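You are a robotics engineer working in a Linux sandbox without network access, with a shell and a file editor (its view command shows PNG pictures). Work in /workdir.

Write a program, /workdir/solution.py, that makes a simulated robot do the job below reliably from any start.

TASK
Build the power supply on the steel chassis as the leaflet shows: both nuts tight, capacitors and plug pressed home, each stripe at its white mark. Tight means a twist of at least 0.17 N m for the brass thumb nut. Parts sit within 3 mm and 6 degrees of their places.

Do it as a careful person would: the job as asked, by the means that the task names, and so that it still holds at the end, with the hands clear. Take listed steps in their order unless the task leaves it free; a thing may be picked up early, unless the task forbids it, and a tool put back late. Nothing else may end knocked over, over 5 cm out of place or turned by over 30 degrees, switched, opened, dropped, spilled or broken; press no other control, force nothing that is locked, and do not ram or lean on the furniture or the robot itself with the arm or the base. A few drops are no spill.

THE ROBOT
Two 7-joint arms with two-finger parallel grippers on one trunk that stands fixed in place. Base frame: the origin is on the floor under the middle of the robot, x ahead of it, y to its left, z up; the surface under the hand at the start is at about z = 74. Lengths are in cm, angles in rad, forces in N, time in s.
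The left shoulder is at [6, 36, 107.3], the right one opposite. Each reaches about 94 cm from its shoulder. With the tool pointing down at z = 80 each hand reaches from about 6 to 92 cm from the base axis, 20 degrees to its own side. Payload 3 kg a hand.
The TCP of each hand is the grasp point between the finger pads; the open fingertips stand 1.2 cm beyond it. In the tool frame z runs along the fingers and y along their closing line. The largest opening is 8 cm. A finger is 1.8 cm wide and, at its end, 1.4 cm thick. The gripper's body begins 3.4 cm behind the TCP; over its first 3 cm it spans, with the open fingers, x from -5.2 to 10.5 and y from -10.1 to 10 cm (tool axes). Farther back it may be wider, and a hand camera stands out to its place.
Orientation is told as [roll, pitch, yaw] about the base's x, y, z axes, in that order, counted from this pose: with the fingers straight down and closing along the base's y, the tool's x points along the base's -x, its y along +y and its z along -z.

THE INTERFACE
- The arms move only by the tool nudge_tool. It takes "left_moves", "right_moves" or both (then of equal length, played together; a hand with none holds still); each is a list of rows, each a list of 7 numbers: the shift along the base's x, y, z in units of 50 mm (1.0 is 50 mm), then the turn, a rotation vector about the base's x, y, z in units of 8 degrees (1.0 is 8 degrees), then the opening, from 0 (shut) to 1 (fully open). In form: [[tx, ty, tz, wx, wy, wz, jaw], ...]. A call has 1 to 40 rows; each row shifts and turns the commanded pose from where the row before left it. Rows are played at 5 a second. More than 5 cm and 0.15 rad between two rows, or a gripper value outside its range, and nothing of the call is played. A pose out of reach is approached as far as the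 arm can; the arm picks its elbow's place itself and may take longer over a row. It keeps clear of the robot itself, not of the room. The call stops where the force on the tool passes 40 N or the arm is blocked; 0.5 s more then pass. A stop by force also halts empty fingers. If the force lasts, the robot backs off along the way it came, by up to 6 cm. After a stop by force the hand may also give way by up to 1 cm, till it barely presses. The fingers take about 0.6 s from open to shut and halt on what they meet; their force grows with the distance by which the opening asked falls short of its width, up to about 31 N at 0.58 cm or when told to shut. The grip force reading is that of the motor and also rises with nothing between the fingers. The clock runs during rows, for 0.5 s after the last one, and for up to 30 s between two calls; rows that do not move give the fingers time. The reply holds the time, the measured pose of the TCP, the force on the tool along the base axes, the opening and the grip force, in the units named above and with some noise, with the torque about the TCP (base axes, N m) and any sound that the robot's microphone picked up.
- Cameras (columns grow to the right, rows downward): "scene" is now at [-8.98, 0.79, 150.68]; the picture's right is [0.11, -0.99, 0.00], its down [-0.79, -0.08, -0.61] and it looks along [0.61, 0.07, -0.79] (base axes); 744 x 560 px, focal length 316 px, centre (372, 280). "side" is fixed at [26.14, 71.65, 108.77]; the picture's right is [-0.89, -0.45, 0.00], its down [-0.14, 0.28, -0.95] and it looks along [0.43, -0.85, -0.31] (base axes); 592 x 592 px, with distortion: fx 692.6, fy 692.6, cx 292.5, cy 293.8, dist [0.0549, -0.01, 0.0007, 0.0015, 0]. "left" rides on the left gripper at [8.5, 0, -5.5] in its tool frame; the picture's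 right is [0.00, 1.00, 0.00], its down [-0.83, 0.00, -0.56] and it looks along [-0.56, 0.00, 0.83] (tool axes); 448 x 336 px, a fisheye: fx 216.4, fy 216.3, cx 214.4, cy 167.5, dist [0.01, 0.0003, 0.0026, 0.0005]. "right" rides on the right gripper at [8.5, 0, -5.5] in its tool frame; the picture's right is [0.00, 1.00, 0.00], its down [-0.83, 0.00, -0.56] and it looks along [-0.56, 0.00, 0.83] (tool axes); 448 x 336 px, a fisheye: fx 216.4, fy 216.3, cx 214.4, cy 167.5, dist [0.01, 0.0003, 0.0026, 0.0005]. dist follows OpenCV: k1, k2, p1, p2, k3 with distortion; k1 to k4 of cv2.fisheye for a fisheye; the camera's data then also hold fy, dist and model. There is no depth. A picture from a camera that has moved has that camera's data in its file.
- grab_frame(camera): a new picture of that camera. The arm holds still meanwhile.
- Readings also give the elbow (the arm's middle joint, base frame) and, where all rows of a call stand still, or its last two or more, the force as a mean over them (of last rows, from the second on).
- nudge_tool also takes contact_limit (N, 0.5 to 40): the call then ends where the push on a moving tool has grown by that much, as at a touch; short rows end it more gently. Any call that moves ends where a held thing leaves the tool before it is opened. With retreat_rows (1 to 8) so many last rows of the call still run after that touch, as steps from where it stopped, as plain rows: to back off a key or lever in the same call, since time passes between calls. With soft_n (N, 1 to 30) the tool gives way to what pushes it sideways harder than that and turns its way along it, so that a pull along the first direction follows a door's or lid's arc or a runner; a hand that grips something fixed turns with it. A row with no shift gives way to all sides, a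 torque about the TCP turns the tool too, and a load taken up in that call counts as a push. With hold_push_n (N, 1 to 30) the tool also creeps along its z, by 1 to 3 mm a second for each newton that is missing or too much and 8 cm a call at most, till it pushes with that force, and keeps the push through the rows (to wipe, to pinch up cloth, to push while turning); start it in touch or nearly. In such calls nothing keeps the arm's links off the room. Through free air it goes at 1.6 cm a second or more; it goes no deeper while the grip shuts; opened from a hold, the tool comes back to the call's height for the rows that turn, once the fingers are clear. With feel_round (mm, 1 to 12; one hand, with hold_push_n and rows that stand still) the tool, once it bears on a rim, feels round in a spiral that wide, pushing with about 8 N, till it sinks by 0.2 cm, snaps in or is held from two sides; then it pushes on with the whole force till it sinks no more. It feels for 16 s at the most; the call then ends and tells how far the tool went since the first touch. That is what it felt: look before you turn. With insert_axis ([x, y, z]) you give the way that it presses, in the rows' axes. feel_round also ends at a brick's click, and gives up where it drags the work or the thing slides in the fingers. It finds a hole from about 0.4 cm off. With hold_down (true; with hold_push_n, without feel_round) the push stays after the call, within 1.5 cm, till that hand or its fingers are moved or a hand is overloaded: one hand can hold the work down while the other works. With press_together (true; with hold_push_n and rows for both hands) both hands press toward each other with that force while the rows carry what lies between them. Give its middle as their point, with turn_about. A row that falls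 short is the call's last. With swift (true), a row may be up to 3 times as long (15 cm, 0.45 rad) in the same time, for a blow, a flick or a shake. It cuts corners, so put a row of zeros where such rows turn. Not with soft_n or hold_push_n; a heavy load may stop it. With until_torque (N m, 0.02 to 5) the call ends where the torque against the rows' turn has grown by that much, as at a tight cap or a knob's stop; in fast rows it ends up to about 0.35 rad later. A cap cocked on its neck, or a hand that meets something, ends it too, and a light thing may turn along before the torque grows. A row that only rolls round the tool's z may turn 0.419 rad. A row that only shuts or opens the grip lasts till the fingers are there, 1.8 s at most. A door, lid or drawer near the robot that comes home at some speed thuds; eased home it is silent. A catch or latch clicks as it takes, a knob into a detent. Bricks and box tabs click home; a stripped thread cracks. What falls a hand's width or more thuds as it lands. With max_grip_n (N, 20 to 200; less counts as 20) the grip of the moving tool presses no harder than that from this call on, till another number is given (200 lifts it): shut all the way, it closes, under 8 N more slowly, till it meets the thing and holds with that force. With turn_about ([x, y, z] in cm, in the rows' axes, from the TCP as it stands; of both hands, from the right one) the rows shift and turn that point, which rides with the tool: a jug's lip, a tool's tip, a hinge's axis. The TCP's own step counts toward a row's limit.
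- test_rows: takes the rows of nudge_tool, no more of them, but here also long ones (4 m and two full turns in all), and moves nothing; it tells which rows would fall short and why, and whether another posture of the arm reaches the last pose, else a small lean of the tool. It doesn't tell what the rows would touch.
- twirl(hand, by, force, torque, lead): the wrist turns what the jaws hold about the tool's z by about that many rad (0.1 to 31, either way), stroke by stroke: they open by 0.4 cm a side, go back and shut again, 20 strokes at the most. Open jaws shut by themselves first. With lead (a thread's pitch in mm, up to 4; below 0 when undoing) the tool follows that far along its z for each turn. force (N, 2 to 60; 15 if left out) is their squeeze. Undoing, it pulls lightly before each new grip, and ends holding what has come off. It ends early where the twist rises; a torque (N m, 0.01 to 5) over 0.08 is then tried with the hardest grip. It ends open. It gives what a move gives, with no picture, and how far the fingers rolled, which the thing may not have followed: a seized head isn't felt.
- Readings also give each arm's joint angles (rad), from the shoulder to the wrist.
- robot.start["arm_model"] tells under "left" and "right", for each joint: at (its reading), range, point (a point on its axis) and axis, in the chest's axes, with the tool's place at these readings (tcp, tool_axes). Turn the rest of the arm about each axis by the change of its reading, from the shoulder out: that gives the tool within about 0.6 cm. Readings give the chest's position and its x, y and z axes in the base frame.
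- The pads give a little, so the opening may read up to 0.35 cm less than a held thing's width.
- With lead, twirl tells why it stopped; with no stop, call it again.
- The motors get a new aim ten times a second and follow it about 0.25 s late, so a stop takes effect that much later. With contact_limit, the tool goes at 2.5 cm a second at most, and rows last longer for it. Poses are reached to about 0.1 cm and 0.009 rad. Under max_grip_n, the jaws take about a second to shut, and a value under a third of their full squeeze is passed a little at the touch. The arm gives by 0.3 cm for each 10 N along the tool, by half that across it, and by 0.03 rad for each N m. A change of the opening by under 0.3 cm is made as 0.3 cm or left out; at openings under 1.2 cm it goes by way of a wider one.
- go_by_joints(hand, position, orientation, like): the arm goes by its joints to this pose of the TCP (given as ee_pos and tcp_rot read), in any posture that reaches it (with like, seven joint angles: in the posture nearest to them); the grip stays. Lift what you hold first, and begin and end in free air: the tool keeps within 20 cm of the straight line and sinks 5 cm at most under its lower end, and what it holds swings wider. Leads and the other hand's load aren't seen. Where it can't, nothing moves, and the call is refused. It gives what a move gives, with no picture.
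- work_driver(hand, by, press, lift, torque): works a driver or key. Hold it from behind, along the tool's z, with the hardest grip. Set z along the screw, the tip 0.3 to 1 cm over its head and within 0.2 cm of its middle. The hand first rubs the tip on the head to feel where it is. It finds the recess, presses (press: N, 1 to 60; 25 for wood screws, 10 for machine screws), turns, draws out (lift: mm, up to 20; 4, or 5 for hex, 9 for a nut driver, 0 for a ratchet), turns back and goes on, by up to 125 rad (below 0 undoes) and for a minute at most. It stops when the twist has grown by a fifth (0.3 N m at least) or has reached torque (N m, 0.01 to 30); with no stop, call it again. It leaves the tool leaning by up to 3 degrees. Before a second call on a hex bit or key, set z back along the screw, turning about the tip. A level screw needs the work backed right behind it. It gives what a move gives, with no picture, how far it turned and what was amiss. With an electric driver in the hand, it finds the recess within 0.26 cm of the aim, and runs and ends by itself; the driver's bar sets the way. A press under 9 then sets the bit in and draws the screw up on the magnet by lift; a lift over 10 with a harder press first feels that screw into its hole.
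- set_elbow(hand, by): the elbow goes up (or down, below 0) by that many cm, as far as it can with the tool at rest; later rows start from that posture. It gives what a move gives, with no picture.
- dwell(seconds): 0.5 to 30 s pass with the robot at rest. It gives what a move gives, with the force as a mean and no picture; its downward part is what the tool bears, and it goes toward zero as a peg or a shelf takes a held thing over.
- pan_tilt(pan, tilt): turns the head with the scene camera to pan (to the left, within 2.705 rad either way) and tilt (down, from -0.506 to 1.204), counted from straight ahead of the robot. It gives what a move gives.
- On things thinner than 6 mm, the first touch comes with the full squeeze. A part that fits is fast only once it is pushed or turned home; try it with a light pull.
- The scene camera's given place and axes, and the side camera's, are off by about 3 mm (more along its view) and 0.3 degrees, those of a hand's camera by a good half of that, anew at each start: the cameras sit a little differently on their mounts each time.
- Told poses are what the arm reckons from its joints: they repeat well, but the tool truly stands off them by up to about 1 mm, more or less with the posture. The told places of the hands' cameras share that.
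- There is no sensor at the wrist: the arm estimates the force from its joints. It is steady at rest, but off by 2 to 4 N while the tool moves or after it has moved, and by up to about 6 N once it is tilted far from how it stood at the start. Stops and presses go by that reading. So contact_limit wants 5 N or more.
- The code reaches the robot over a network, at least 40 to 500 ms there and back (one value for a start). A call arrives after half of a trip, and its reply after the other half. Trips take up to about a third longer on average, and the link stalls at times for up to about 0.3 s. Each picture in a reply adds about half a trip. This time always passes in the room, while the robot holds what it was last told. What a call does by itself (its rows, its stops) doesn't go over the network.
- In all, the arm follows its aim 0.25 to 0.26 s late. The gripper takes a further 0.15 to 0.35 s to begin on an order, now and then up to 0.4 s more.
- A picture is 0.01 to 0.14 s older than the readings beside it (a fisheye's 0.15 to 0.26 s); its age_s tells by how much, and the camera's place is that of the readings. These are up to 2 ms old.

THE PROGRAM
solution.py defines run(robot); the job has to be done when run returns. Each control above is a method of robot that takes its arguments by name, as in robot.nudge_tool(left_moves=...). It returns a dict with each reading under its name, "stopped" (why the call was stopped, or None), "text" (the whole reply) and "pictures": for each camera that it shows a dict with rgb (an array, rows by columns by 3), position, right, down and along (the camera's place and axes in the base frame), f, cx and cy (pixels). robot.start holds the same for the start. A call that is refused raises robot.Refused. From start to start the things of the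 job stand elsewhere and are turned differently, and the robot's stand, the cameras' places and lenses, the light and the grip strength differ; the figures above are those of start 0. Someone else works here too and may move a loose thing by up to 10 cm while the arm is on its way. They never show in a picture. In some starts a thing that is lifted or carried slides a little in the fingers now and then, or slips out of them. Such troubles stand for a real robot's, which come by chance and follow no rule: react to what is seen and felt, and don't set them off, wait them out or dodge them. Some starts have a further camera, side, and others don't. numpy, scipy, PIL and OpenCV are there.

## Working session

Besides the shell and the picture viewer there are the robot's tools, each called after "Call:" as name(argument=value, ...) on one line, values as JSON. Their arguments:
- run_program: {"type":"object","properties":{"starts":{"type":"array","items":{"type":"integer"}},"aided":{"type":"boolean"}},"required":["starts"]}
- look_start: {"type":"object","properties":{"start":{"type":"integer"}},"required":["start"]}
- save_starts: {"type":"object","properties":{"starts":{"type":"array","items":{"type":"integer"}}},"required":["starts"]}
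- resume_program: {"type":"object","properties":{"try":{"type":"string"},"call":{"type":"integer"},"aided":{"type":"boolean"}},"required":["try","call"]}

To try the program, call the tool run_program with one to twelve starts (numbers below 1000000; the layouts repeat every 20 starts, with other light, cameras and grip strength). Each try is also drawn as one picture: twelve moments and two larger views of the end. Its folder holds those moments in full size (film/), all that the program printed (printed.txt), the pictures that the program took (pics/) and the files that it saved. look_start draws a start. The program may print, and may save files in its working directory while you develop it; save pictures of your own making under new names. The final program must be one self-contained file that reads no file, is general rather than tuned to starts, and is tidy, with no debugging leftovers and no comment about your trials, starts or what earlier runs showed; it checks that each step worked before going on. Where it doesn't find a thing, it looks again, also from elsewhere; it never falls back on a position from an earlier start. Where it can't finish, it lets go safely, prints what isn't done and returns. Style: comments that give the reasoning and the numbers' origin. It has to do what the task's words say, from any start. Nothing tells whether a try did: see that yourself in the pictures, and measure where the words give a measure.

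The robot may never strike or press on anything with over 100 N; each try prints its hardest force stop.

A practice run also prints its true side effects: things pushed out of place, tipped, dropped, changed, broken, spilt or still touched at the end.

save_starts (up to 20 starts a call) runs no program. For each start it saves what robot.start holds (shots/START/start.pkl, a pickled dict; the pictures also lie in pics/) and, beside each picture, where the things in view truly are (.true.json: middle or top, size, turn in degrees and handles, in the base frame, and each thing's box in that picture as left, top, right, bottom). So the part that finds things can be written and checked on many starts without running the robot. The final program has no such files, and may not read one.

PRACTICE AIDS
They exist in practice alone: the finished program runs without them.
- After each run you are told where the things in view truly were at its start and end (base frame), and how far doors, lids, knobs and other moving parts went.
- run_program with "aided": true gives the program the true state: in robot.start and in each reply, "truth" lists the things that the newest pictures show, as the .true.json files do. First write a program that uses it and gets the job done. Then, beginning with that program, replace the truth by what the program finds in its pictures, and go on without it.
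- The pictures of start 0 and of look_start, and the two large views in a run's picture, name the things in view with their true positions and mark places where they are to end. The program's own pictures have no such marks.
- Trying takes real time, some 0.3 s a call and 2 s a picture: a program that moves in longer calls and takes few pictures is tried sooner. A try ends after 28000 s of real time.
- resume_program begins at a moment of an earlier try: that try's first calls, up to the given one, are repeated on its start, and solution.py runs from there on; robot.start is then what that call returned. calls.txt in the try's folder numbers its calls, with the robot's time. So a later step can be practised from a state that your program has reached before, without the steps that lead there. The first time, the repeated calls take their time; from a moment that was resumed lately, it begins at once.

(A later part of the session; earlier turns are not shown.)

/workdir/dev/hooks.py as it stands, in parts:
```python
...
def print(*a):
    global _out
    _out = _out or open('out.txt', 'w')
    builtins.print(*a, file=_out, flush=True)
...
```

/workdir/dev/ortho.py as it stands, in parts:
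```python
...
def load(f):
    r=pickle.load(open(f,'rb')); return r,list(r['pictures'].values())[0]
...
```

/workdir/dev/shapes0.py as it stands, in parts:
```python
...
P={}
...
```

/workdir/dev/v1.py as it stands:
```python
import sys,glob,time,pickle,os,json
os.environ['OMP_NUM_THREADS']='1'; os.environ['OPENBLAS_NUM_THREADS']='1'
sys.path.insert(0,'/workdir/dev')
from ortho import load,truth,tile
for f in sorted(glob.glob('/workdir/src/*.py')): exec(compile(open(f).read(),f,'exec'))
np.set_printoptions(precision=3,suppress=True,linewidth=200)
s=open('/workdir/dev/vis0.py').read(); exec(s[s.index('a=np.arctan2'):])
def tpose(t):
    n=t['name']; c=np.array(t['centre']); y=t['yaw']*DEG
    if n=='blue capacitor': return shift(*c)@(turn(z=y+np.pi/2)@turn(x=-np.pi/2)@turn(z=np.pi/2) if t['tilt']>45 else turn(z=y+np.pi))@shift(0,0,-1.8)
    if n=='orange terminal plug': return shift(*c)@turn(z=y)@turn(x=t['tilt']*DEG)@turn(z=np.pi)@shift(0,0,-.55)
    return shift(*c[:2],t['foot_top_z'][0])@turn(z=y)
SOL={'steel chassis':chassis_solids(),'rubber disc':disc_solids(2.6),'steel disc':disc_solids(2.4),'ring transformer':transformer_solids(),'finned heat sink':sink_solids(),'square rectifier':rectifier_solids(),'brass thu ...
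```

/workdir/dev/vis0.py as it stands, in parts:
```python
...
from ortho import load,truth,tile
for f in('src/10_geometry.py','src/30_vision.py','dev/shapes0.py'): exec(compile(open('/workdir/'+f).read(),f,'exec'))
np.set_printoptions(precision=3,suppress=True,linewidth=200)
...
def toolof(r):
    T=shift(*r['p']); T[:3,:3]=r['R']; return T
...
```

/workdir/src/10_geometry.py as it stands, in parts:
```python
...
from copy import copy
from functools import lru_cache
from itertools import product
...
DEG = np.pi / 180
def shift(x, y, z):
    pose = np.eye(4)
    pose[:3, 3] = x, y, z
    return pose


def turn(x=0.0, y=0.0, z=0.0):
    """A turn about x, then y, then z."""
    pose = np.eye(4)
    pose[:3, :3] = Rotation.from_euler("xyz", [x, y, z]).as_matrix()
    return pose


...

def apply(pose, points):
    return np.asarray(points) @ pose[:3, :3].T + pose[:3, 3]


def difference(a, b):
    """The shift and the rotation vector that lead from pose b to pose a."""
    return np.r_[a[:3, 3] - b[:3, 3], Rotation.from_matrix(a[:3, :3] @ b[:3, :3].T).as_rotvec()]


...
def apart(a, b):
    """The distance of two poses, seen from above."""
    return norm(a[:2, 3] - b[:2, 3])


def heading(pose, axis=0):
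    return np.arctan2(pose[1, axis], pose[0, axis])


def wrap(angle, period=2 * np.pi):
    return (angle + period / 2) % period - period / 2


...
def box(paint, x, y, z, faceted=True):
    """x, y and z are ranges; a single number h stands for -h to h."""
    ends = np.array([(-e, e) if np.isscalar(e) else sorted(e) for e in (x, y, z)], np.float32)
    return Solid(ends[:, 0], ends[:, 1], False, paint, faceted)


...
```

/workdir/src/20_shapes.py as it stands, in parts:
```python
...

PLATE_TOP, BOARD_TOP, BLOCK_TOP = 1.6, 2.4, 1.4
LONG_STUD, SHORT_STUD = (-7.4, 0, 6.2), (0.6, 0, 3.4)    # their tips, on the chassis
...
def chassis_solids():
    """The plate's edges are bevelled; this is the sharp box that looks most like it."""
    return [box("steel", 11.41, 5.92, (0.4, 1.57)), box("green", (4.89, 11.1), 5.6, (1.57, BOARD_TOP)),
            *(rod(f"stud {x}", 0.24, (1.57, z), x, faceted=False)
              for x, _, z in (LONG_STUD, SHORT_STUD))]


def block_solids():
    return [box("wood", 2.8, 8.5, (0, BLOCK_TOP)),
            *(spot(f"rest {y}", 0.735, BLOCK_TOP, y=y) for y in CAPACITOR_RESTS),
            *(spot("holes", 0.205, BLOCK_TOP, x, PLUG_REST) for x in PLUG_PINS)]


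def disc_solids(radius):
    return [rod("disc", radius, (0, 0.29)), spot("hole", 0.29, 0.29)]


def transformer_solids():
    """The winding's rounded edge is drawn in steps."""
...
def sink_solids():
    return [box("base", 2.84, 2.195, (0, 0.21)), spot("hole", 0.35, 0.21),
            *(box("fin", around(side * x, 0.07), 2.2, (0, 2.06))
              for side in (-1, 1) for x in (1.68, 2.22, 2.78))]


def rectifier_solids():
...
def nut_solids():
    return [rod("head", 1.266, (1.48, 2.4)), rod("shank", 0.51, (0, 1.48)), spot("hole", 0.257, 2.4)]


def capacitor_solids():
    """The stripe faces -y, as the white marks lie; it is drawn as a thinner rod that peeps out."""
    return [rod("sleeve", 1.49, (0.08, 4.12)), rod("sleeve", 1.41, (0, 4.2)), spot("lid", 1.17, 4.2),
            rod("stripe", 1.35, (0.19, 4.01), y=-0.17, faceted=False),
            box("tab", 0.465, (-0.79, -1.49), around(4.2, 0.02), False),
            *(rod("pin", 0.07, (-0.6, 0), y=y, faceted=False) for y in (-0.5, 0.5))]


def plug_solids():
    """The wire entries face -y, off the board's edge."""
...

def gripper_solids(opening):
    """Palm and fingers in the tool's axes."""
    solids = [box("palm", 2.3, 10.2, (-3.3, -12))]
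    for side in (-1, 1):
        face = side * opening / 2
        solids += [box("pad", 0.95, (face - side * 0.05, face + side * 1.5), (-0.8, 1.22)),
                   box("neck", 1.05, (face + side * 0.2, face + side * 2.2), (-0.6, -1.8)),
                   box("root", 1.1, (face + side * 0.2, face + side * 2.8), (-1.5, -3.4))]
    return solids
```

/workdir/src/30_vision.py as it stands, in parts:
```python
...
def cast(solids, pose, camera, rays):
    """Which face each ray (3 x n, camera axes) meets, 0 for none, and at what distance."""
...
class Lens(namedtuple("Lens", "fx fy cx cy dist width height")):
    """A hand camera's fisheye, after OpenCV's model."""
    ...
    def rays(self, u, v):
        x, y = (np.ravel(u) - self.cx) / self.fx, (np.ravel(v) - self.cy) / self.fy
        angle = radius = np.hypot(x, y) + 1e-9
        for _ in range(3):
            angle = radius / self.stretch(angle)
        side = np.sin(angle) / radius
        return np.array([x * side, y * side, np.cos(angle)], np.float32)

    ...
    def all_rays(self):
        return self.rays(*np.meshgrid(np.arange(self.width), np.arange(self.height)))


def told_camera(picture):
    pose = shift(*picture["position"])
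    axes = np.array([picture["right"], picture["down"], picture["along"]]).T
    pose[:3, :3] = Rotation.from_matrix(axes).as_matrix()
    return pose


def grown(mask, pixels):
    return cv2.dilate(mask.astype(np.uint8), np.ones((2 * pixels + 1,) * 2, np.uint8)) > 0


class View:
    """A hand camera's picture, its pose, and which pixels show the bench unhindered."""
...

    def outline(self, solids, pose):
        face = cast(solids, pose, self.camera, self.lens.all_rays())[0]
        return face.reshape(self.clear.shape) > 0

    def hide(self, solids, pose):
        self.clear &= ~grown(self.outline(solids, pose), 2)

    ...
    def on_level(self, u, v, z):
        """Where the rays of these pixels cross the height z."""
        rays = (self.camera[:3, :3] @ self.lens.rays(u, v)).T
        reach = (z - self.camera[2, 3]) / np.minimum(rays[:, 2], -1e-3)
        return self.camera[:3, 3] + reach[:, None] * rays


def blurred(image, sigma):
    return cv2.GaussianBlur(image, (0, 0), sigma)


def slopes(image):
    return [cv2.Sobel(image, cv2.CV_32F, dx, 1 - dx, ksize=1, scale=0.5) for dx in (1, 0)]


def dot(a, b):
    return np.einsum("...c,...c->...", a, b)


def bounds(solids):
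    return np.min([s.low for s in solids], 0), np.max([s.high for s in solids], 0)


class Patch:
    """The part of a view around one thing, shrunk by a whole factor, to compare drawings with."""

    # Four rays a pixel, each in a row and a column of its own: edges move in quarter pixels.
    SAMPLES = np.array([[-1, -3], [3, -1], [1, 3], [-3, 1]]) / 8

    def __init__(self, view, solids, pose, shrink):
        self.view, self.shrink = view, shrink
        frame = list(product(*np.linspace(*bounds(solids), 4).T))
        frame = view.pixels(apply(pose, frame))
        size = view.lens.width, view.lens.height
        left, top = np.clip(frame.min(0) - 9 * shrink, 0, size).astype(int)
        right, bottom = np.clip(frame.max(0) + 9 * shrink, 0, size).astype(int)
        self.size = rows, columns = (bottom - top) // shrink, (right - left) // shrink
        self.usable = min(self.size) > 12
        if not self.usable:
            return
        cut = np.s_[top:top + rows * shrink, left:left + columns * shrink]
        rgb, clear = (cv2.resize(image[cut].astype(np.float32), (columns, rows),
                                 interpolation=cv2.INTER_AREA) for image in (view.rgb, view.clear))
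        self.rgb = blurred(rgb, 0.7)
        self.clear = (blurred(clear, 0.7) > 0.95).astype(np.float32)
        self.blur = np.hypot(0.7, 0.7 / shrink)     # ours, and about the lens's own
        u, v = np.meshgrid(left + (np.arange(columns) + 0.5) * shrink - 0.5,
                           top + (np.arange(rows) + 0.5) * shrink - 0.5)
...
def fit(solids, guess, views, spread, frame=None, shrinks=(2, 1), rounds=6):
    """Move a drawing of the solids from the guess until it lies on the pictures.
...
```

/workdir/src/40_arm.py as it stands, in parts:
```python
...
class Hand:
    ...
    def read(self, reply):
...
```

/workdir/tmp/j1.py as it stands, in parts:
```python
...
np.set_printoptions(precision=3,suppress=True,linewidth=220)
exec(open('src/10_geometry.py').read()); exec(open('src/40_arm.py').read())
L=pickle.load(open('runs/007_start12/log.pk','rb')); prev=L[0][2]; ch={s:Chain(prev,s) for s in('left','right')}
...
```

```bash
cd /workdir && cat tmp/c10.py | head -60; python3 - <<'E'
import pickle
r=pickle.load(open('/workdir/runs/005_start0/survey_l0.pkl','rb')); print(r.keys()); print({k:v for k,v in list(r['pictures'].values())[0].items() if k!='rgb'})
m=pickle.load(open('/workdir/tmp/mounts.pk','rb')); print(m.keys())
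print([t['name'] for t in r['truth']])
E
```

```text
exec(open('/workdir/dev/vis0.py').read())
cal=pickle.load(open('tmp/mounts.pk','rb'))
ims=[]
P['capacitor'].update(h=4.2,pin=.6,lid=1.17); P['plug'].update(x=1.185,y=.68,h=1.76,pin=.68)
for name,key,free in [('capacitor','capacitor','r h lid sw pin tab s2 s3 e'),('plug','plug','x y h pin e0 e1 ew sr')][int(sys.argv[1])::2]:
    par=P[name]; fn=F[name]; S=fn(**par); items=[]
    for f in sorted(glob.glob(f'runs/005*/{key}_*.pkl')+glob.glob(f'runs/006*/low_{key}*.pkl')):
        r,p=load(f); k=(os.path.dirname(f),list(r['pictures'])[0][0])
        v=View(p,toolof(r),cal[k][0],r['width'])
        try: t=truth(r,key,r['p'] if 'low' not in f else p['position']+10*p['along'])
        except IndexError: continue
        c=np.array(t['centre'])+[0,0,cal[k][1]-.2]; lo,hi=bounds(S); mid=(lo[2]+hi[2])/2
        if not t['tilt']: mid=t['centre'][2]-75.4
        best=None
        for sg in ((1,-1) if t['tilt'] else (1,)):
          for roll in (np.arange(0,360,45) if key=='capacitor' and t['tilt'] else (0,180)):
            g=shift(*c)@turn(z=t['yaw']*DEG)@turn(x=sg*t['tilt']*DEG)@turn(z=roll*DEG)@shift(0,0,-mid)
            gs=[g]+([shift(*c)@turn(z=t['yaw']*DEG+np.pi/2)@turn(x=sg*t['tilt']*DEG)@turn(z=roll*DEG)@shift(0,0,-mid)] if t['tilt'] else [])
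            for j,g in enumerate(gs):
              sp=[.3,.3,.025,.002,.002,.05]
              x=fit(S,g,[v],sp,shrinks=(2,),rounds=3)
              if best is None or x.gain>best[0].gain: best=(x,g,sg,roll,j)
        x,g=best[:2]
        if key=='capacitor' and t['tilt']:
            x=fit(S,x.pose,[v],[.1,.1,.1,.01,.01,.5],frame=x.pose@shift(0,0,2))
            g=x.pose
        x=fit(S,x.pose,[v],sp)
        print(f,t['tilt'],t['yaw'],best[2:],round(x.share,2),'stripe up',-x.pose[2,1].round(2))
        if x.share>.25: items.append([[v],x.pose,g,sp])
    free=free.split()
    for i in range(5): ds,sg=shape_step(fn,par,free,items)
    print(name,len(items),{k:round(par[k],3) for k in free},sg)
    S=fn(**par); print('  ',np.round([fit(S,it[1],it[0],sp,shrinks=(1,)).share for it in items],2),np.mean([difference(it[1],it[2]) for it in items],0))
    ims+=[overlay(it[0][0],S,it[1],3 if key=='plug' else 2,size=80 if key=='plug' else 120) for it in items]
tile(ims,5,f'tmp/m{sys.argv[1]}.png')
dict_keys(['stopped', 'text', 'taken', 'truth', 'pictures', 'p', 'R', 'width', 'q', 'read'])
{'position': array([46.45, 32.08, 99.48]), 'right': array([-1.4e-03,  1.0e+00,  2.0e-04]), 'down': array([0.8259, 0.001 , 0.5637]), 'along': array([ 0.5637,  0.001 , -0.8259]), 'f': 216.4, 'cx': 214.4, 'cy': 167.5, 'fy': 216.3, 'dist': array([0.01  , 0.0003, 0.0026, 0.0005]), 'model': 'fisheye', 'age_s': 0.2}
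dict_keys([('runs/005_start0', 'l'), ('runs/005_start0', 'r'), ('runs/005_start12', 'l'), ('runs/005_start12', 'r'), ('runs/005_start15', 'l'), ('runs/005_start15', 'r'), ('runs/005_start4', 'l'), ('runs/005_start4', 'r'), ('runs/005_start6', 'l'), ('runs/005_start6', 'r'), ('runs/005_start9', 'l'), ('runs/005_start9', 'r'), ('runs/006_start10', 'r')])
['steel chassis', 'rubber disc', 'rubber disc', 'steel disc', 'ring transformer', 'finned heat sink', 'square rectifier', 'brass thumb nut', 'brass thumb nut', 'blue capacitor', 'blue capacitor', 'orange terminal plug', 'peg board', 'blue banana lead', 'blue banana plug', 'brown mailer right inner wall']
```

```bash
cd /workdir && cat > tmp/k3.py <<'E'
exec(open('/workdir/dev/v1.py').read())
cal=pickle.load(open('tmp/mounts.pk','rb'))
from collections import defaultdict
A=defaultdict(list)
for (d,s),(M,dz,*_) in cal.items():
    fs=sorted(glob.glob(f'{d}/*_{s}[0-9]*.pkl')); 
    if '006' in d: continue
    mats=[]; meds=[]; fing=[]
    for f in fs:
        r,p=load(f); v=View(p,toolof(r),M,r['width'])
        rgb=blurred(v.rgb,1.); px=rgb[v.clear]; med=np.median(px[:,1])
        fm=cast(gripper_solids(r['width']),v.tool,v.camera,v.lens.all_rays())[0].reshape(336,448); fing.append(np.median(rgb[fm>=10],0))
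        if 'survey' in f:
            q=px/px[:,1:2]; m=(q[:,0]<.93)&(q[:,0]>.65)&(q[:,2]>.95)&(q[:,2]<1.35)&(px[:,1]>.6*med); mats.append(np.median(px[m],0))
        meds.append(med)
    mat=np.mean(mats,0); fi=np.median(fing,0); print(d[-8:],s,'mat',mat/mat[1],'finger',fi/fi[1],'ratio',mat/mat[1]/(fi/fi[1]),'matG',np.round([m[1] for m in mats]),'med',np.round(np.percentile(meds,[0,50,100])),'fingG',np.round(np.percentile([x[1] for x in fing],[0,50,100])))
    for f in fs:
        r,p=load(f); v=View(p,toolof(r),M,r['width']); rgb=blurred(v.rgb,.8)/mat; med=np.median(rgb[v.clear][:,1])
        for t in r['truth']:
            if t['name'] not in SOL: continue
            S=SOL[t['name']]; P=shift(0,0,dz-.2 if abs(dz)<1 else 0)@tpose(t)
            if norm(P[:3,3]-v.camera[:3,3])>38: continue
            face=cast(S,P,v.camera,v.lens.all_rays())[0].reshape(336,448).astype(int)
            for i,pa in enumerate(dict.fromkeys(x.paint for x in S)):
                m=cv2.erode((((face-1)//3==i)&v.clear).astype(np.uint8),np.ones((5,5)))>0
                if m.sum()>25:
                    c=np.median(rgb[m],0); A[t['name'].split()[-2][:4]+t['name'].split()[-1][:5],pa].append([c[0]/c[1],c[2]/c[1],c[1],c[1]/med])
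for k,a in A.items():
    a=np.array(a); print(k,len(a),' | '.join(' '.join(f'{x:.2f}' for x in np.percentile(a[:,j],[1,50,99])) for j in range(4)))
E
python3 tmp/k3.py
```

```text
5_start0 l mat [0.917 1.    1.079] finger [1.134 1.    1.032] ratio [0.809 1.    1.046] matG [ 93. 101.  95.  94.] med [ 82.  88. 100.] fingG [ 88. 104. 134.]
5_start0 r mat [0.895 1.    1.092] finger [1.074 1.    1.079] ratio [0.833 1.    1.012] matG [81. 91. 91. 80.] med [55. 79. 88.] fingG [ 77.  91. 119.]
_start12 l mat [0.855 1.    1.165] finger [1.01  1.    1.132] ratio [0.846 1.    1.029] matG [171. 174. 144. 155.] med [120. 163. 184.] fingG [121. 168. 202.]
_start12 r mat [0.858 1.    1.137] finger [1.007 1.    1.131] ratio [0.852 1.    1.005] matG [109. 105. 114. 105.] med [ 94. 111. 122.] fingG [ 98. 118. 148.]
_start15 l mat [0.799 1.    1.1  ] finger [0.945 1.    1.039] ratio [0.845 1.    1.059] matG [108. 110. 103. 104.] med [ 99. 112. 127.] fingG [109. 135. 161.]
_start15 r mat [0.834 1.    1.108] finger [0.969 1.    1.078] ratio [0.861 1.    1.028] matG [ 99. 103.  80.  91.] med [ 77.  99. 119.] fingG [ 93. 109. 144.]
5_start4 l mat [0.859 1.    1.153] finger [1.028 1.    1.102] ratio [0.836 1.    1.047] matG [104. 100.  93.  86.] med [ 75.  95. 125.] fingG [ 93. 117. 157.]
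5_start4 r mat [0.859 1.    1.084] finger [0.986 1.    1.039] ratio [0.871 1.    1.043] matG [ 80. 101. 100.  94.] med [ 73.  96. 119.] fingG [ 85. 114. 135.]
5_start6 l mat [0.871 1.    1.117] finger [1.042 1.    1.077] ratio [0.836 1.    1.037] matG [102. 118. 110. 110.] med [ 97. 106. 121.] fingG [105. 122. 163.]
5_start6 r mat [0.889 1.    1.081] finger [1.056 1.    1.095] ratio [0.842 1.    0.987] matG [113. 121. 108.  94.] med [ 79. 104. 126.] fingG [103. 115. 143.]
5_start9 l mat [0.866 1.    1.063] finger [1.016 1.    1.03 ] ratio [0.852 1.    1.032] matG [122. 119. 105. 109.] med [ 96. 119. 137.] fingG [106. 133. 161.]
5_start9 r mat [0.867 1.    1.062] finger [1.023 1.    1.063] ratio [0.847 1.    0.999] matG [ 88. 115. 115.  98.] med [ 85. 112. 127.] fingG [ 99. 121. 151.]
('steechass', 'steel') 158 1.10 1.18 1.20 | 0.93 0.96 1.01 | 0.76 1.34 1.63 | 0.79 1.32 1.84
('steechass', 'green') 144 0.57 0.67 0.83 | 0.64 0.69 0.76 | 0.57 0.90 1.28 | 0.60 0.90 1.39
('steechass', 'stud 0.6') 36 1.18 1.22 1.26 | 0.94 1.01 1.05 | 0.65 0.94 1.70 | 0.60 0.97 1.66
('rubbdisc', 'disc') 176 1.17 1.21 1.26 | 0.94 0.97 1.01 | 0.28 0.47 0.75 | 0.31 0.45 0.77
('ringtrans', 'copper') 93 1.88 2.29 2.43 | 0.40 0.47 0.61 | 0.33 0.59 1.04 | 0.35 0.58 1.01
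('ringtrans', 'tape') 61 1.24 1.27 1.34 | 0.43 0.46 0.53 | 0.44 0.77 1.26 | 0.57 0.81 1.25
('ringtrans', 'core') 53 1.20 1.25 1.35 | 0.91 1.00 1.06 | 0.27 0.43 1.01 | 0.30 0.44 0.87
('squarecti', 'case') 48 0.95 1.15 1.21 | 0.84 0.99 1.04 | 0.59 0.89 1.85 | 0.58 0.91 1.82
('capablock', 'wood') 106 1.45 1.56 1.69 | 0.58 0.63 0.69 | 0.58 1.05 1.39 | 0.57 1.09 1.57
('capablock', 'rest 6.0') 22 0.88 1.27 1.81 | 0.48 0.85 2.21 | 0.18 0.28 1.25 | 0.21 0.33 1.40
('steechass', 'stud -7.4') 57 1.16 1.20 1.25 | 0.93 1.01 1.06 | 0.54 0.83 1.46 | 0.56 0.82 1.34
('heatsink', 'base') 76 1.16 1.19 1.27 | 0.94 0.99 1.13 | 0.17 0.39 0.71 | 0.19 0.40 0.65
('thumnut', 'head') 140 1.24 1.51 1.61 | 0.38 0.44 0.54 | 0.51 0.94 2.18 | 0.50 0.95 2.09
('bluecapac', 'sleeve') 108 0.69 0.89 1.18 | 1.14 1.85 2.18 | 0.20 0.42 1.02 | 0.23 0.45 1.01
('termplug', 'body') 68 2.06 2.31 2.65 | 0.17 0.35 0.48 | 0.32 0.73 1.21 | 0.35 0.81 1.30
('steedisc', 'disc') 67 1.16 1.19 1.21 | 0.95 0.98 1.00 | 1.02 1.32 1.79 | 1.08 1.23 1.88
('heatsink', 'fin') 86 1.04 1.14 1.25 | 0.99 1.08 1.20 | 0.08 0.19 0.34 | 0.08 0.20 0.34
('squarecti', 'core') 17 1.20 1.24 1.30 | 0.94 1.00 1.09 | 0.21 0.29 0.57 | 0.23 0.30 0.52
('capablock', 'rest 0.0') 31 0.89 1.66 2.38 | 0.39 0.57 1.83 | 0.05 0.27 1.28 | 0.06 0.28 1.51
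('rubbdisc', 'hole') 10 1.22 1.24 1.28 | 0.92 0.97 1.00 | 0.38 0.53 0.71 | 0.42 0.53 0.65
('squarecti', 'tab') 9 1.14 1.19 1.20 | 0.97 1.00 1.03 | 0.49 0.70 1.14 | 0.50 0.74 1.26
('bluecapac', 'lid') 36 1.06 1.20 1.25 | 0.95 0.99 1.03 | 0.56 1.26 1.74 | 0.57 1.39 1.74
('heatsink', 'hole') 1 1.05 1.05 1.05 | 0.93 0.93 0.93 | 0.28 0.28 0.28 | 0.38 0.38 0.38
('bluecapac', 'stripe') 32 1.16 1.24 1.32 | 0.89 0.94 1.03 | 0.66 1.00 1.60 | 0.68 1.15 1.54
('bluecapac', 'tab') 9 1.18 1.20 1.22 | 0.90 0.94 0.98 | 1.03 1.43 2.24 | 1.29 1.66 2.46
('squarecti', 'hole') 1 1.01 1.01 1.01 | 1.01 1.01 1.01 | 0.26 0.26 0.26 | 0.29 0.29 0.29
```

```bash
cd /workdir && python3 - <<'E'
s=open('src/10_geometry.py').read()
s=s.replace("from functools import lru_cache","from functools import cached_property, lru_cache")
s=s.replace('''def apply(pose''','''def raised(pose, height):
    return shift(0, 0, height) @ pose


def apply(pose''')
s=s.replace('''def wrap(angle''','''def tilt(pose):
    return np.arccos(np.clip(pose[2, 2], -1, 1))


def wrap(angle''')
s+='''

def bounds(solids):
    return np.min([s.low for s in solids], 0), np.max([s.high for s in solids], 0)


def corners(solid):
    """Points whose hull is the solid."""
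    angles = np.arange(16) * np.pi / 8
    rim = np.c_[np.cos(angles), np.sin(angles)] if solid.round else product((-1, 1), repeat=2)
    unit = np.array([(x, y, z) for x, y in rim for z in (-1, 1)])
    return solid.low + (unit + 1) / 2 * (solid.high - solid.low)


def cloud(solids, spacing):
    """Points all over the solids' boxes."""
    points = []
    for solid in solids:
        counts = np.ceil((solid.high - solid.low) / spacing).astype(int) + 1
        unit = np.array(list(product(*(np.linspace(0, 1, n) for n in counts))))
        points.append(solid.low + unit[(unit % 1 == 0).any(1)] * (solid.high - solid.low))
    return np.vstack(points)
'''
open('src/10_geometry.py','w').write(s)
s=open('src/30_vision.py').read()
s=s.replace('''def bounds(solids):
    return np.min([s.low for s in solids], 0), np.max([s.high for s in solids], 0)


''','')
s=s.replace('''def blurred(image, sigma):
    return cv2.GaussianBlur(image, (0, 0), sigma)


''','')
a=s.index('def grown'); b=s.index('    def outline')
s=s[:a]+'''def blurred(image, sigma):
    return cv2.GaussianBlur(image, (0, 0), sigma)


def spread_out(image, radius):
    """The greatest value within so many pixels."""
    ball = cv2.getStructuringElement(cv2.MORPH_ELLIPSE, (2 * round(radius) + 1,) * 2)
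    return cv2.dilate(image.astype(np.float32), ball)


# Red and blue over green, after a white balance on the fingers, as measured on the kit.
TINTS = {"grey": (1.0, 1.0), "mat": (0.84, 1.03), "green": (0.57, 0.71), "blue": (0.72, 1.75),
         "orange": (1.94, 0.43), "brass": (1.25, 0.45), "wood": (1.32, 0.66)}


class View:
    """A hand camera's picture, its pose, and which pixels show the bench unhindered."""

    def __init__(self, picture, tool, mount, opening):
        self.rgb = picture["rgb"].astype(np.float32)
        height, width = self.rgb.shape[:2]
        self.lens = Lens(picture["f"], picture["fy"], picture["cx"], picture["cy"],
                         tuple(picture["dist"]), width, height)
        self.tool, self.camera, self.opening = tool, tool @ mount, opening
        # The lens's circle ends about 60 degrees off its axis.
        self.clear = self.lens.all_rays()[2].reshape(height, width) > np.cos(57 * DEG)
        self.hide(palm_solids() + finger_solids(opening), tool)
        smooth = blurred(self.rgb, 0.8) + 3
        white = np.median(smooth[self.outline(finger_solids(opening), tool)], 0)
        self.balanced = np.log(smooth / white)
        self.balanced -= np.median(self.balanced[self.clear][:, 1])

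    @cached_property
    def colours(self):
        """A mask for each colour's name, and the log of the brightness over the picture's median."""
        red, light, blue = np.moveaxis(self.balanced, -1, 0)
        misses = [np.hypot(red - light - np.log(r), blue - light - np.log(b)) for r, b in TINTS.values()]
        nearest = np.argmin(misses, 0)
        masks = {name: nearest == i for i, name in enumerate(TINTS)}
        # Rubber has about 0.45 of the median brightness; under 0.3 a faint tint is only grain.
        masks["dark"] = masks["grey"] & (light < np.log(0.66)) | masks["mat"] & (light < np.log(0.3))
        masks["grey"] &= ~masks["dark"]
        return {"light": light, **masks}

'''+s[b:]
s=s.replace("self.clear &= ~grown(self.outline(solids, pose), 2)","self.clear = self.clear & (spread_out(self.outline(solids, pose), 2) == 0)")
open('src/30_vision.py','w').write(s)
s=open('src/20_shapes.py').read()
s=s[:s.index('def gripper_solids')]+'''def finger_solids(opening):
    """In the tool's axes; a finger thickens toward its root."""
    solids = []
    for side in (-1, 1):
        face = side * opening / 2
        solids += [box("pad", 0.92, (face - side * 0.05, face + side * 1.5), (-0.8, 1.22)),
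                   box("neck", 1.05, (face + side * 0.2, face + side * 2.2), (-0.6, -1.8)),
                   box("root", 1.1, (face + side * 0.2, face + side * 2.8), (-1.5, -3.4))]
    return solids


def palm_solids():
    return [box("palm", 2.3, 10.15, (-3.35, -6))]


def body_solids():
    """All of the hand behind the fingers, as far as touches on a table at many leans show it."""
    return [*palm_solids(), box("palm", 3.2, 10.15, (-6, -11)),
            box("socket", (-5.25, -2.3), 2, (-4.5, -9)), box("flange", 5.5, 5.5, (-11, -20)),
            box("camera", (2.3, 8), 4.5, (-3.5, -6)), box("camera", (8, 9.2), 4.5, (-4.5, -6)),
            box("camera", (3.2, 10.5), 4.5, (-6, -9))]
'''
open('src/20_shapes.py','w').write(s)
E
cat > src/25_kinds.py <<'E'


# ---------------------------------------------------------------------------- kinds of parts

def on_side(solids, *turns):
    """The poses in which the solids lie on a level top after each of these turns (degrees)."""
    poses = [turn(x=x * DEG) @ turn(z=z * DEG) for x, z in turns]
    points = np.vstack([corners(solid) for solid in solids])
    return [raised(pose, -apply(pose, points)[:, 2].min()) for pose in poses]


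# Where a part can be held: the pads close along the part's axis 0 or 1 (None: any way across a
# round part) on faces that reach from low to high, best with the TCP at point.
Grip = namedtuple("Grip", "axis width low high point")


def round_grip(width, low, high, height):
    return Grip(None, width, (0, 0, low), (0, 0, high), (0, 0, height))


class Kind:
    """What is known of a part beforehand.

    The paints named in marks have the colour by which it is found. rests are the ways it stands
    or lies on the table, tumbles those that only a fall leads to. It looks the same after a turn
    by period about its z (0: after any).
    """

    def __init__(self, name, solids, colour, marks, period, grips=(), rests=(np.eye(4),), tumbles=()):
        self.name, self.solids, self.colour = name, solids, colour
        self.period, self.grips, self.rests = period, grips, list(rests)
        self.tumbles = on_side(solids, *tumbles)
        paints = list(dict.fromkeys(solid.paint for solid in solids))
        self.marked_faces = [1 + 3 * paints.index(mark) + side for mark in marks for side in range(3)]
        self.marked = [solid for solid in solids if solid.paint in marks]
        self.middle = np.mean(bounds(self.marked), 0)


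def disc_kind(name, radius, colour):
    return Kind(name, disc_solids(radius), colour, ["disc"], 0, [round_grip(2 * radius, 0, 0.29, 0.75)],
                [np.eye(4), shift(0, 0, PEG_TOP)])


FULL_TURN = 2 * np.pi
CHASSIS = Kind("chassis", chassis_solids(), "green", ["green"], FULL_TURN)
BLOCK = Kind("wooden block", block_solids(), "wood", ["wood"], FULL_TURN)
RUBBER_DISC, STEEL_DISC = disc_kind("rubber disc", 2.6, "dark"), disc_kind("steel disc", 2.4, "grey")
TRANSFORMER = Kind("transformer", transformer_solids(), "orange", ["copper"], 0,
                   [round_grip(5.8, 1.0, 1.6, 1.6)], tumbles=[(90, 0)])
SINK = Kind("heat sink", sink_solids(), "dark", ["base", "fin"], np.pi,
            [Grip(0, 5.7, (0, -1, 0), (0, 1, 2), (0, 0, 1.5)),
             *(Grip(1, 4.4, (x, 0, 0), (x, 0, 2), (x, 0, 1.5)) for x in (-2.1, 2.1))],
            tumbles=[(90, 0), (90, 90), (180, 0)])
RECTIFIER = Kind("rectifier", rectifier_solids(), "dark", ["core"], np.pi / 2,
                 [Grip(0, 2.84, (0, -1.4, 0), (0, 1.4, 0.86), (0, 0, 0.5)),
                  Grip(1, 2.84, (-1.4, 0, 0), (1.4, 0, 0.86), (0, 0, 0.5))],
                 tumbles=[(90, 0), (180, 0)])
NUT = Kind("thumb nut", nut_solids(), "brass", ["head", "shank"], 0, [round_grip(2.5, 1.5, 2.4, 2.1)],
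           tumbles=[(63, 0), (90, 0), (180, 0)])
CAPACITOR = Kind("capacitor", capacitor_solids(), "blue", ["sleeve"], FULL_TURN,
                 [round_grip(3.0, 1.0, 3.6, 2.7)],
                 [shift(0, 0, BLOCK_TOP), *on_side(capacitor_solids(), (90, 90), (90, -90))],
                 tumbles=[(90, 0), (90, 180), (180, 0)])
PLUG = Kind("plug", plug_solids(), "orange", ["body"], FULL_TURN,
            [Grip(0, 2.37, (0, -0.5, 0.2), (0, 0.5, 1.6), (0, 0, 1.1))],
            [shift(0, 0, BLOCK_TOP), *on_side(plug_solids(), (90, 180))],
            tumbles=[(90, 0), (90, 90), (90, -90), (180, 0)])
E
sed -i 's/^PLATE_TOP, BOARD_TOP, BLOCK_TOP = 1.6, 2.4, 1.4/PLATE_TOP, BOARD_TOP, BLOCK_TOP, PEG_TOP = 1.6, 2.4, 1.4, 2.2/' src/20_shapes.py
cat > src/50_finding.py <<'E'


# ---------------------------------------------------------------------------- finding things
# Maps of the bench have a row for each x and a column for each y within the arms' reach.

CELL = 0.25
MAP_CORNER = np.array([15.0, -60.0])
MAP = MAP_CORNER + CELL * np.moveaxis(np.indices((340, 480)), 0, -1)


def cells(points):
    index = np.rint((points[..., :2] - MAP_CORNER) / CELL).astype(int)
    return tuple(np.clip(index[..., i], 0, MAP.shape[i] - 1) for i in (0, 1))


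def stamp(heights, solids, pose, corner=MAP_CORNER):
    """Raise a map to each solid's top wherever that solid covers it."""
    for solid in solids:
        points = apply(pose, corners(solid))
        outline = cv2.convexHull(np.rint((points[:, :2] - corner)[:, ::-1] / CELL * 16).astype(np.int32))
        covered = cv2.fillConvexPoly(np.zeros(heights.shape, np.uint8), outline, 1, shift=4) > 0
        heights[covered] = np.maximum(heights[covered], points[:, 2].max())
    return heights


def from_above(views, colour, z):
    """A map of how much of the colour the views show at the height z; near views count most."""
    total, weights = np.zeros((2, *MAP.shape[:2]), np.float32)
    coarse = cv2.resize(MAP, None, fx=0.25, fy=0.25, interpolation=cv2.INTER_AREA)
    coarse = np.dstack([coarse, np.full(coarse.shape[:2], z)])
    for view in views:
        nearness = (30 / np.maximum(norm(coarse - view.camera[:3, 3], axis=-1), 30)) ** 4
        table = np.dstack([view.pixels(coarse), nearness]).astype(np.float32)
        u, v, nearness = cv2.split(cv2.resize(table, None, fx=4, fy=4))
        shown, clear = (cv2.remap(image.astype(np.float32), u, v, cv2.INTER_LINEAR)
                        for image in (view.colours[colour], view.clear))
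        total += shown * clear * nearness
        weights += clear * nearness
    return total / (weights + 0.01)


def best_views(views, point, count=3):
    """The nearest views that show the point."""
    def shows(view):
        u, v = np.rint(view.pixels(point)).astype(int)
        return u > 8 and v > 8 and view.clear[v - 8:v + 9, u - 8:u + 9].sum() > 200
    return sorted(filter(shows, views), key=lambda view: norm(view.camera[:3, 3] - point))[:count]


def overlap(kind, pose, views):
    """How well the kind's colour fills its outline, and only that (0 to 1); and a better place."""
    low, high = bounds(kind.marked)
    frame = apply(pose, list(product(*np.linspace(low - 0.5, high + 0.5, 3).T)))
    level = apply(pose, kind.middle)[2]
    both, either, pull = 0, 1, np.zeros(3)
    for view in views:
        pixels, last = view.pixels(frame), (view.lens.width - 1, view.lens.height - 1)
        window = np.rint(np.linspace(*np.clip([pixels.min(0), pixels.max(0)], 0, last), 36))
        u, v = (axis.ravel() for axis in np.meshgrid(*window.astype(int).T))
        face = cast(kind.solids, pose, view.camera, view.lens.rays(u, v))[0]
        drawn = np.isin(face, kind.marked_faces) & view.clear[v, u]
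        seen = view.colours[kind.colour][v, u] & view.clear[v, u]
        both, either = both + (drawn & seen).sum(), either + (drawn | seen).sum()
        if drawn.any() and seen.any():
            ends = [view.on_level(u[mask], v[mask], level).mean(0) for mask in (drawn, seen)]
            pull += (ends[1] - ends[0]) * (drawn | seen).sum()
    return both / either, shift(*pull / either) @ pose


Sighting = namedtuple("Sighting", "score kind pose overlap share")


def sighting(kind, guess, views, play=0.5, rise=0.15, **options):
    """Fit the kind near the guess as it rests on something level, and judge the result."""
    swing = 0.3 if kind.period or 0.1 < tilt(guess) < 3 else 0
    frame = shift(*apply(guess, kind.middle))
    found = fit(kind.solids, guess, views, [play, play, rise, 0, 0, swing], frame, **options)
    filled = overlap(kind, found.pose, views)[0]
    return Sighting(filled * found.share, kind, found.pose, filled, found.share)


def identify(kind, guesses, views):
    """The best sighting among guesses whose place is rough and whose heading is unknown."""
    views = best_views(views, apply(guesses[0], kind.middle))
    size = norm(np.subtract(*bounds(kind.solids)))
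    ranked = []
    for guess in guesses:
        period = FULL_TURN if 0.1 < tilt(guess) < 3 else kind.period
        middle = shift(*apply(guess, kind.middle))
        # The outline of a long thing has already told its heading, but for a half turn.
        for yaw in np.arange(0, max(period - 0.01, 0.01), np.pi if size > 12 else np.pi / 8):
            pose = overlap(kind, middle @ turn(z=yaw) @ inv(middle) @ guess, views)[1]
            ranked.append(overlap(kind, pose, views))
    ranked.sort(key=lambda entry: -entry[0])
    distance = min((norm(view.camera[:3, 3] - guesses[0][:3, 3]) for view in views), default=30)
    shrink = int(np.clip(7 * size / distance, 1, 4))    # which leaves it about 30 pixels long
    found = [sighting(kind, pose, views, shrinks=(shrink,), rounds=5)
             for filled, pose in ranked[:16] if filled > max(0.3, 0.85 * ranked[0][0])]
    if not found:
        return None
    best = max(found, key=lambda seen: seen.score)
    return sighting(kind, best.pose, views, shrinks=(shrink, (shrink + 1) // 2))


def likely_places(kind, rests, views, table, allowed, count):
    """Where the kind's colour has its outline, seen from above: lists of guesses, one a rest."""
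    reach = int(norm(np.subtract(*bounds(kind.marked))) / 2 / CELL) + 6
    layers = []
    for rest in rests:
        x, y, z = apply(rest, kind.middle)
        shown = from_above(views, kind.colour, table + z)
        period = np.pi if kind.period or tilt(rest) > 0.1 else 0.01
        poses = [turn(z=yaw) @ shift(-x, -y, table) @ rest for yaw in np.arange(0, period, 2 / (reach - 6))]
        scores = []
        for pose in poses:
            outline = stamp(np.zeros((2 * reach + 1,) * 2), kind.marked, pose, -reach * CELL) > 0
            inside, beside = (cv2.filter2D(shown, -1, kernel.astype(np.float32))
                              for kernel in (outline, spread_out(outline, 1 / CELL) - outline))
            scores.append(inside / (outline.sum() + beside))
        layers.append((poses, np.max(scores, 0), np.argmax(scores, 0)))
    best = np.max([score for _, score, _ in layers], 0)
    best *= allowed & (best == spread_out(best, 2 / CELL))
    for _ in range(count):
        cell = np.unravel_index(best.argmax(), best.shape)
        if best[cell] < 0.2:
            return
        yield [shift(*MAP[cell], 0) @ poses[which[cell]] for poses, _, which in layers]
        best[norm(MAP - MAP[cell], axis=-1) < 2] = 0


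LEAFLET_HALF_WIDTH, LEAFLET_SLOPE = 21.0, 26.5 / 19.3


def find_leaflet(views, table, behind):
    """The middle of the leaflet's foot, a step up in brightness as long as the sheet is wide."""
    light, grey = (from_above(views, colour, table + 0.1) for colour in ("light", "grey"))
    step = np.clip((np.roll(light, -1, 0) - np.roll(light, 1, 0)) / 0.6, 0, 1) * np.roll(grey, -3, 0)
    step *= MAP[..., 0] > behind
    reach = int(LEAFLET_HALF_WIDTH / CELL)
    best, foot = 0.2, None
    for yaw in np.arange(-20, 20.1, 0.5) * DEG:
        x, y, _ = apply(turn(z=yaw), np.outer(np.arange(-reach, reach + 1), [0, 1, 0])).T + reach
        line = np.zeros((2 * reach + 1,) * 2, np.float32)
        line[np.rint(x).astype(int), np.rint(y).astype(int)] = 1
        score = cv2.filter2D(step, -1, line / line.sum())
        if score.max() > best:
            best = score.max()
            foot = shift(*MAP[np.unravel_index(score.argmax(), score.shape)], table) @ turn(z=yaw)
    return foot
E
sed -i 's/gripper_solids(\([a-z\[\]'"'"']*\))/(palm_solids()+finger_solids(\1))/' dev/*.py
cat > tmp/f1.py <<'E'
exec(open('/workdir/dev/v1.py').read())
KN={'steel chassis':CHASSIS,'capacitor block':BLOCK,'rubber disc':RUBBER_DISC,'steel disc':STEEL_DISC,'ring transformer':TRANSFORMER,'finned heat sink':SINK,'square rectifier':RECTIFIER,'brass thumb nut':NUT,'blue capacitor':CAPACITOR,'orange terminal plug':PLUG}
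for k in sys.argv[1:]:
    views=[];T={}
    for f in sorted(glob.glob(f'runs/005_start{k}/survey_*.pkl')):
        r,p=load(f); views.append(View(p,toolof(r),inv(toolof(r))@told_camera(p),r['width']))
        for t in r['truth']: T[t['name'],tuple(t['centre'])]=t
    t0=time.time(); L=find_leaflet(views,74,50); print(k,'leaflet',L[:2,3],heading(L)/DEG,[(t['centre'],t['yaw'],t['size']) for t in T.values() if 'leaflet' in t['name']],round(time.time()-t0,1))
    for n,K in KN.items():
        t0=time.time(); out=[]
        for g in likely_places(K,K.rests,views,74,MAP[...,0]<80,5):
            s=identify(K,g,views)
            if s is None: out.append('-'); continue
            tt=min((t for t in T.values() if t['name']==n),key=lambda t:apart(tpose(t),s.pose)); d=difference(s.pose,tpose(tt))
            ok=norm(apply(s.pose,K.middle)-apply(tpose(tt),K.middle))<1.5
            ang=abs(wrap(d[5],K.period))/DEG if K.period and tilt(s.pose)<.1 else np.arccos(np.clip(s.pose[:3,2]@tpose(tt)[:3,2],-1,1))/DEG
            out.append(f'[{s.overlap:.2f} {s.share:.2f} e{norm(d[:3]):.1f} a{ang:.0f}]' if ok else f'x({s.overlap:.2f} {s.share:.2f})')
        print('  ',K.name[:9].ljust(9),f'{time.time()-t0:.1f}s',*out)
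E
(python3 tmp/f1.py 0 4 6 > tmp/a0.txt 2>&1 &) ; python3 tmp/f1.py 9 12 15 > tmp/a1.txt 2>&1; sleep 5; cat tmp/a0.txt tmp/a1.txt
```

```text
0 leaflet [78.25  6.5 ] 1.0 [] 1.2
   chassis   1.3s
   wooden bl 1.5s
   rubber di 0.1s
   steel dis 0.1s
   transform 0.1s
   heat sink 0.5s
   rectifier 0.2s
   thumb nut 0.0s
   capacitor 1.1s
   plug      0.5s
4 leaflet [61.5  2. ] 2.0 [([71.1, 2.1, 87.3], -88.0, [42.0, 19.3, 26.5])] 1.0
   chassis   0.9s
   wooden bl 1.2s
   rubber di 0.1s
   steel dis 0.1s
   transform 0.1s
   heat sink 0.4s
   rectifier 0.2s
   thumb nut 0.0s
   capacitor 1.1s
   plug      0.4s
6 leaflet [70.5   5.25] 0.0 [] 0.8
   chassis   1.0s
   wooden bl 1.2s
   rubber di 0.1s
   steel dis 0.1s
   transform 0.1s
   heat sink 0.5s
   rectifier 0.2s
   thumb nut 0.1s
   capacitor 1.3s
   plug      0.5s
9 leaflet [63.75 -4.5 ] 0.0 [([73.2, -4.5, 87.3], -90.0, [42.0, 19.3, 26.5])] 1.2
   chassis   1.3s
   wooden bl 1.6s
   rubber di 0.1s
   steel dis 0.1s
   transform 0.1s
   heat sink 0.6s
   rectifier 0.3s
   thumb nut 0.1s
   capacitor 1.4s
   plug      0.4s
12 leaflet [70.25  5.25] 0.0 [] 0.8
   chassis   0.9s
   wooden bl 1.2s
   rubber di 0.1s
   steel dis 0.1s
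   transform 0.0s
   heat sink 0.4s
   rectifier 0.2s
   thumb nut 0.0s
   capacitor 1.1s
   plug      0.4s
15 leaflet [67.75 12.5 ] 0.0 [] 0.8
   chassis   0.9s
   wooden bl 1.1s
   rubber di 0.1s
   steel dis 0.1s
   transform 0.1s
   heat sink 0.4s
   rectifier 0.2s
   thumb nut 0.1s
   capacitor 1.2s
   plug      0.5s
```

```bash
cd /workdir && sed -i 's/    best = np.max(\[score for _, score, _ in layers\], 0)/    best = np.max([score for _, score, _ in layers], 0).astype(np.float32)/' src/50_finding.py
python3 tmp/f1.py 0 4 6 > tmp/a0.txt 2>&1 & cd /workdir; python3 tmp/f1.py 9 12 15 > tmp/a1.txt 2>&1; wait; cat tmp/a0.txt tmp/a1.txt
```

```text
0 leaflet [78.25  6.5 ] 1.0 [] 0.8
   chassis   1.3s [0.85 0.46 e0.6 a0]
   wooden bl 2.2s [0.84 0.64 e0.4 a0] x(0.55 0.22) x(0.59 0.11) x(0.39 0.13) x(0.44 0.01)
   rubber di 0.6s [0.90 0.69 e0.3 a0] [0.86 0.68 e0.3 a0] x(0.67 0.15) x(0.56 0.35) x(0.58 0.34)
   steel dis 0.7s [0.80 0.74 e0.2 a0] x(0.28 0.10) x(0.40 0.43) x(0.43 0.26) x(0.45 -0.13)
   transform 0.7s [0.64 0.39 e0.4 a0] -
   heat sink 2.4s [0.87 0.71 e0.3 a1] x(0.40 -0.02) x(0.60 -0.04) x(0.45 -0.16) x(0.56 0.23)
   rectifier 0.3s x(0.33 0.52) - - - -
   thumb nut 0.2s [0.76 0.87 e0.2 a0] [0.67 0.73 e0.2 a0]
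   capacitor 5.0s [0.83 0.48 e0.2 a0] [0.79 0.50 e0.3 a1] x(0.30 0.11) x(0.37 0.03) x(0.37 0.17)
   plug      1.7s [0.78 0.67 e0.3 a2] x(0.47 0.11) - - -
4 leaflet [61.5  2. ] 2.0 [([71.1, 2.1, 87.3], -88.0, [42.0, 19.3, 26.5])] 0.8
   chassis   1.2s [0.89 0.58 e0.1 a0]
   wooden bl 2.0s [0.87 0.64 e0.3 a0] x(0.67 0.23) x(0.57 0.03) x(0.66 0.42) x(0.64 0.27)
   rubber di 0.7s [0.89 0.63 e0.1 a0] [0.90 0.66 e0.1 a0] x(0.59 0.09) - x(0.33 0.03)
   steel dis 0.8s [0.80 0.72 e0.1 a0] x(0.29 0.06) x(0.61 -0.00) x(0.56 0.02) x(0.60 -0.05)
   transform 0.3s [0.74 0.53 e0.1 a0]
   heat sink 3.4s [0.88 0.82 e0.1 a0] x(0.53 -0.03) x(0.53 -0.03) x(0.43 0.19) x(0.59 -0.23)
   rectifier 0.5s [0.61 0.84 e0.2 a1] - - - -
   thumb nut 0.1s [0.76 0.82 e0.2 a0] [0.67 0.80 e0.1 a0]
   capacitor 4.4s [0.82 0.57 e0.2 a0] x(0.46 0.03) x(0.37 0.00) x(0.28 0.10) -
   plug      3.6s [0.63 0.76 e0.1 a1] x(0.22 0.41) x(0.43 0.33) x(0.25 0.46) x(0.40 0.38)
6 leaflet [70.5   5.25] 0.0 [] 0.8
   chassis   1.1s [0.90 0.57 e0.3 a0]
   wooden bl 2.1s x(0.63 0.26) x(0.57 0.27) x(0.48 0.05) x(0.40 0.09) x(0.48 0.20)
   rubber di 0.8s [0.90 0.64 e0.2 a0] [0.87 0.63 e0.2 a0] x(0.60 0.20) x(0.58 -0.17) x(0.42 -0.02)
   steel dis 0.6s [0.80 0.71 e0.1 a0] x(0.49 -0.21) x(0.30 0.02) x(0.45 0.15) x(0.39 -0.03)
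   transform 0.4s [0.70 0.45 e0.3 a0]
   heat sink 2.9s [0.83 0.76 e0.3 a0] x(0.76 0.31) x(0.54 -0.06) x(0.47 -0.10) x(0.35 -0.17)
   rectifier 0.8s x(0.31 0.50) - x(0.29 0.28) x(0.30 0.46) [0.46 0.73 e0.2 a0]
   thumb nut 0.2s [0.70 0.73 e0.2 a0] [0.67 0.77 e0.2 a0] -
   capacitor 4.8s x(0.37 0.06) x(0.35 -0.01) - x(0.36 0.23) x(0.34 0.04)
   plug      2.1s [0.59 0.83 e0.2 a0] - x(0.46 0.27) -
9 leaflet [63.75 -4.5 ] 0.0 [([73.2, -4.5, 87.3], -90.0, [42.0, 19.3, 26.5])] 0.8
   chassis   1.2s [0.79 0.58 e0.2 a0]
   wooden bl 2.2s [0.94 0.79 e0.2 a0] x(0.65 0.14) x(0.58 0.39) x(0.60 0.11) x(0.64 0.37)
   rubber di 0.8s [0.84 0.63 e0.1 a0] [0.83 0.55 e0.1 a0] x(0.65 0.19) x(0.61 -0.02) -
   steel dis 0.9s [0.73 0.75 e0.1 a0] x(0.27 0.11) x(0.50 0.17) x(0.55 -0.13) x(0.44 0.18)
   transform 0.5s [0.68 0.44 e0.1 a0]
   heat sink 3.6s [0.87 0.74 e0.1 a0] x(0.50 0.07) x(0.47 0.01) x(0.76 0.39) -
   rectifier 0.5s [0.49 0.77 e0.1 a0] - x(0.33 -0.14) - -
   thumb nut 0.2s [0.69 0.80 e0.1 a0] [0.55 0.88 e0.1 a0]
   capacitor 4.1s x(0.35 0.27) [0.74 0.44 e0.2 a0] x(0.36 -0.05) [0.67 0.47 e0.1 a1] x(0.32 0.03)
   plug      1.9s [0.50 0.78 e0.1 a0] x(0.47 0.30) x(0.22 0.41)
12 leaflet [70.25  5.25] 0.0 [] 0.8
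   chassis   1.4s [0.88 0.52 e0.2 a0]
   wooden bl 2.1s [0.81 0.62 e0.4 a0] x(0.57 0.23) x(0.63 0.19) x(0.39 -0.03) x(0.48 0.19)
   rubber di 0.7s [0.92 0.66 e0.2 a0] [0.88 0.63 e0.2 a0] x(0.59 -0.24) x(0.63 0.14) x(0.52 0.02)
   steel dis 0.7s [0.81 0.71 e0.2 a0] x(0.52 -0.23) x(0.32 0.01) x(0.40 -0.15) x(0.46 0.16)
   transform 0.3s [0.66 0.51 e0.3 a0]
   heat sink 2.8s [0.85 0.63 e0.2 a0] x(0.74 0.25) x(0.47 -0.14) x(0.56 -0.11) x(0.48 -0.38)
   rectifier 0.6s x(0.33 0.45) - x(0.37 0.36) - x(0.30 0.35)
   thumb nut 0.2s [0.62 0.68 e0.4 a0] [0.64 0.59 e0.3 a0]
   capacitor 4.7s [0.74 0.46 e0.4 a1] x(0.40 0.06) x(0.37 -0.03) - x(0.28 -0.06)
   plug      2.2s [0.55 0.76 e0.4 a1] x(0.43 0.29) - -
15 leaflet [67.75 12.5 ] 0.0 [] 0.8
   chassis   1.2s [0.87 0.52 e0.3 a0]
   wooden bl 1.9s [0.93 0.79 e0.2 a0] x(0.56 0.21) x(0.60 0.32) x(0.55 -0.00) x(0.46 0.21)
   rubber di 0.8s [0.91 0.63 e0.3 a0] [0.88 0.68 e0.3 a0] x(0.58 -0.04) x(0.32 -0.12) x(0.34 -0.04)
   steel dis 0.6s [0.84 0.73 e0.3 a0] x(0.35 0.07) x(0.44 0.24) x(0.47 0.15) x(0.40 0.17)
   transform 0.3s [0.60 0.47 e0.3 a0]
   heat sink 2.5s [0.91 0.82 e0.3 a0] x(0.49 0.09) x(0.54 -0.05) x(0.61 0.00) -
   rectifier 0.8s x(0.44 0.52) x(0.30 0.41) x(0.31 0.41) x(0.27 0.10) [0.51 0.64 e0.3 a0]
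   thumb nut 0.2s [0.65 0.75 e0.2 a0] [0.58 0.75 e0.3 a0]
   capacitor 6.4s [0.81 0.47 e0.1 a0] [0.74 0.40 e0.2 a0] x(0.42 0.08) x(0.39 -0.01) x(0.33 0.06)
   plug      3.2s [0.56 0.80 e0.1 a0] x(0.41 0.28) - x(0.24 0.33)
```

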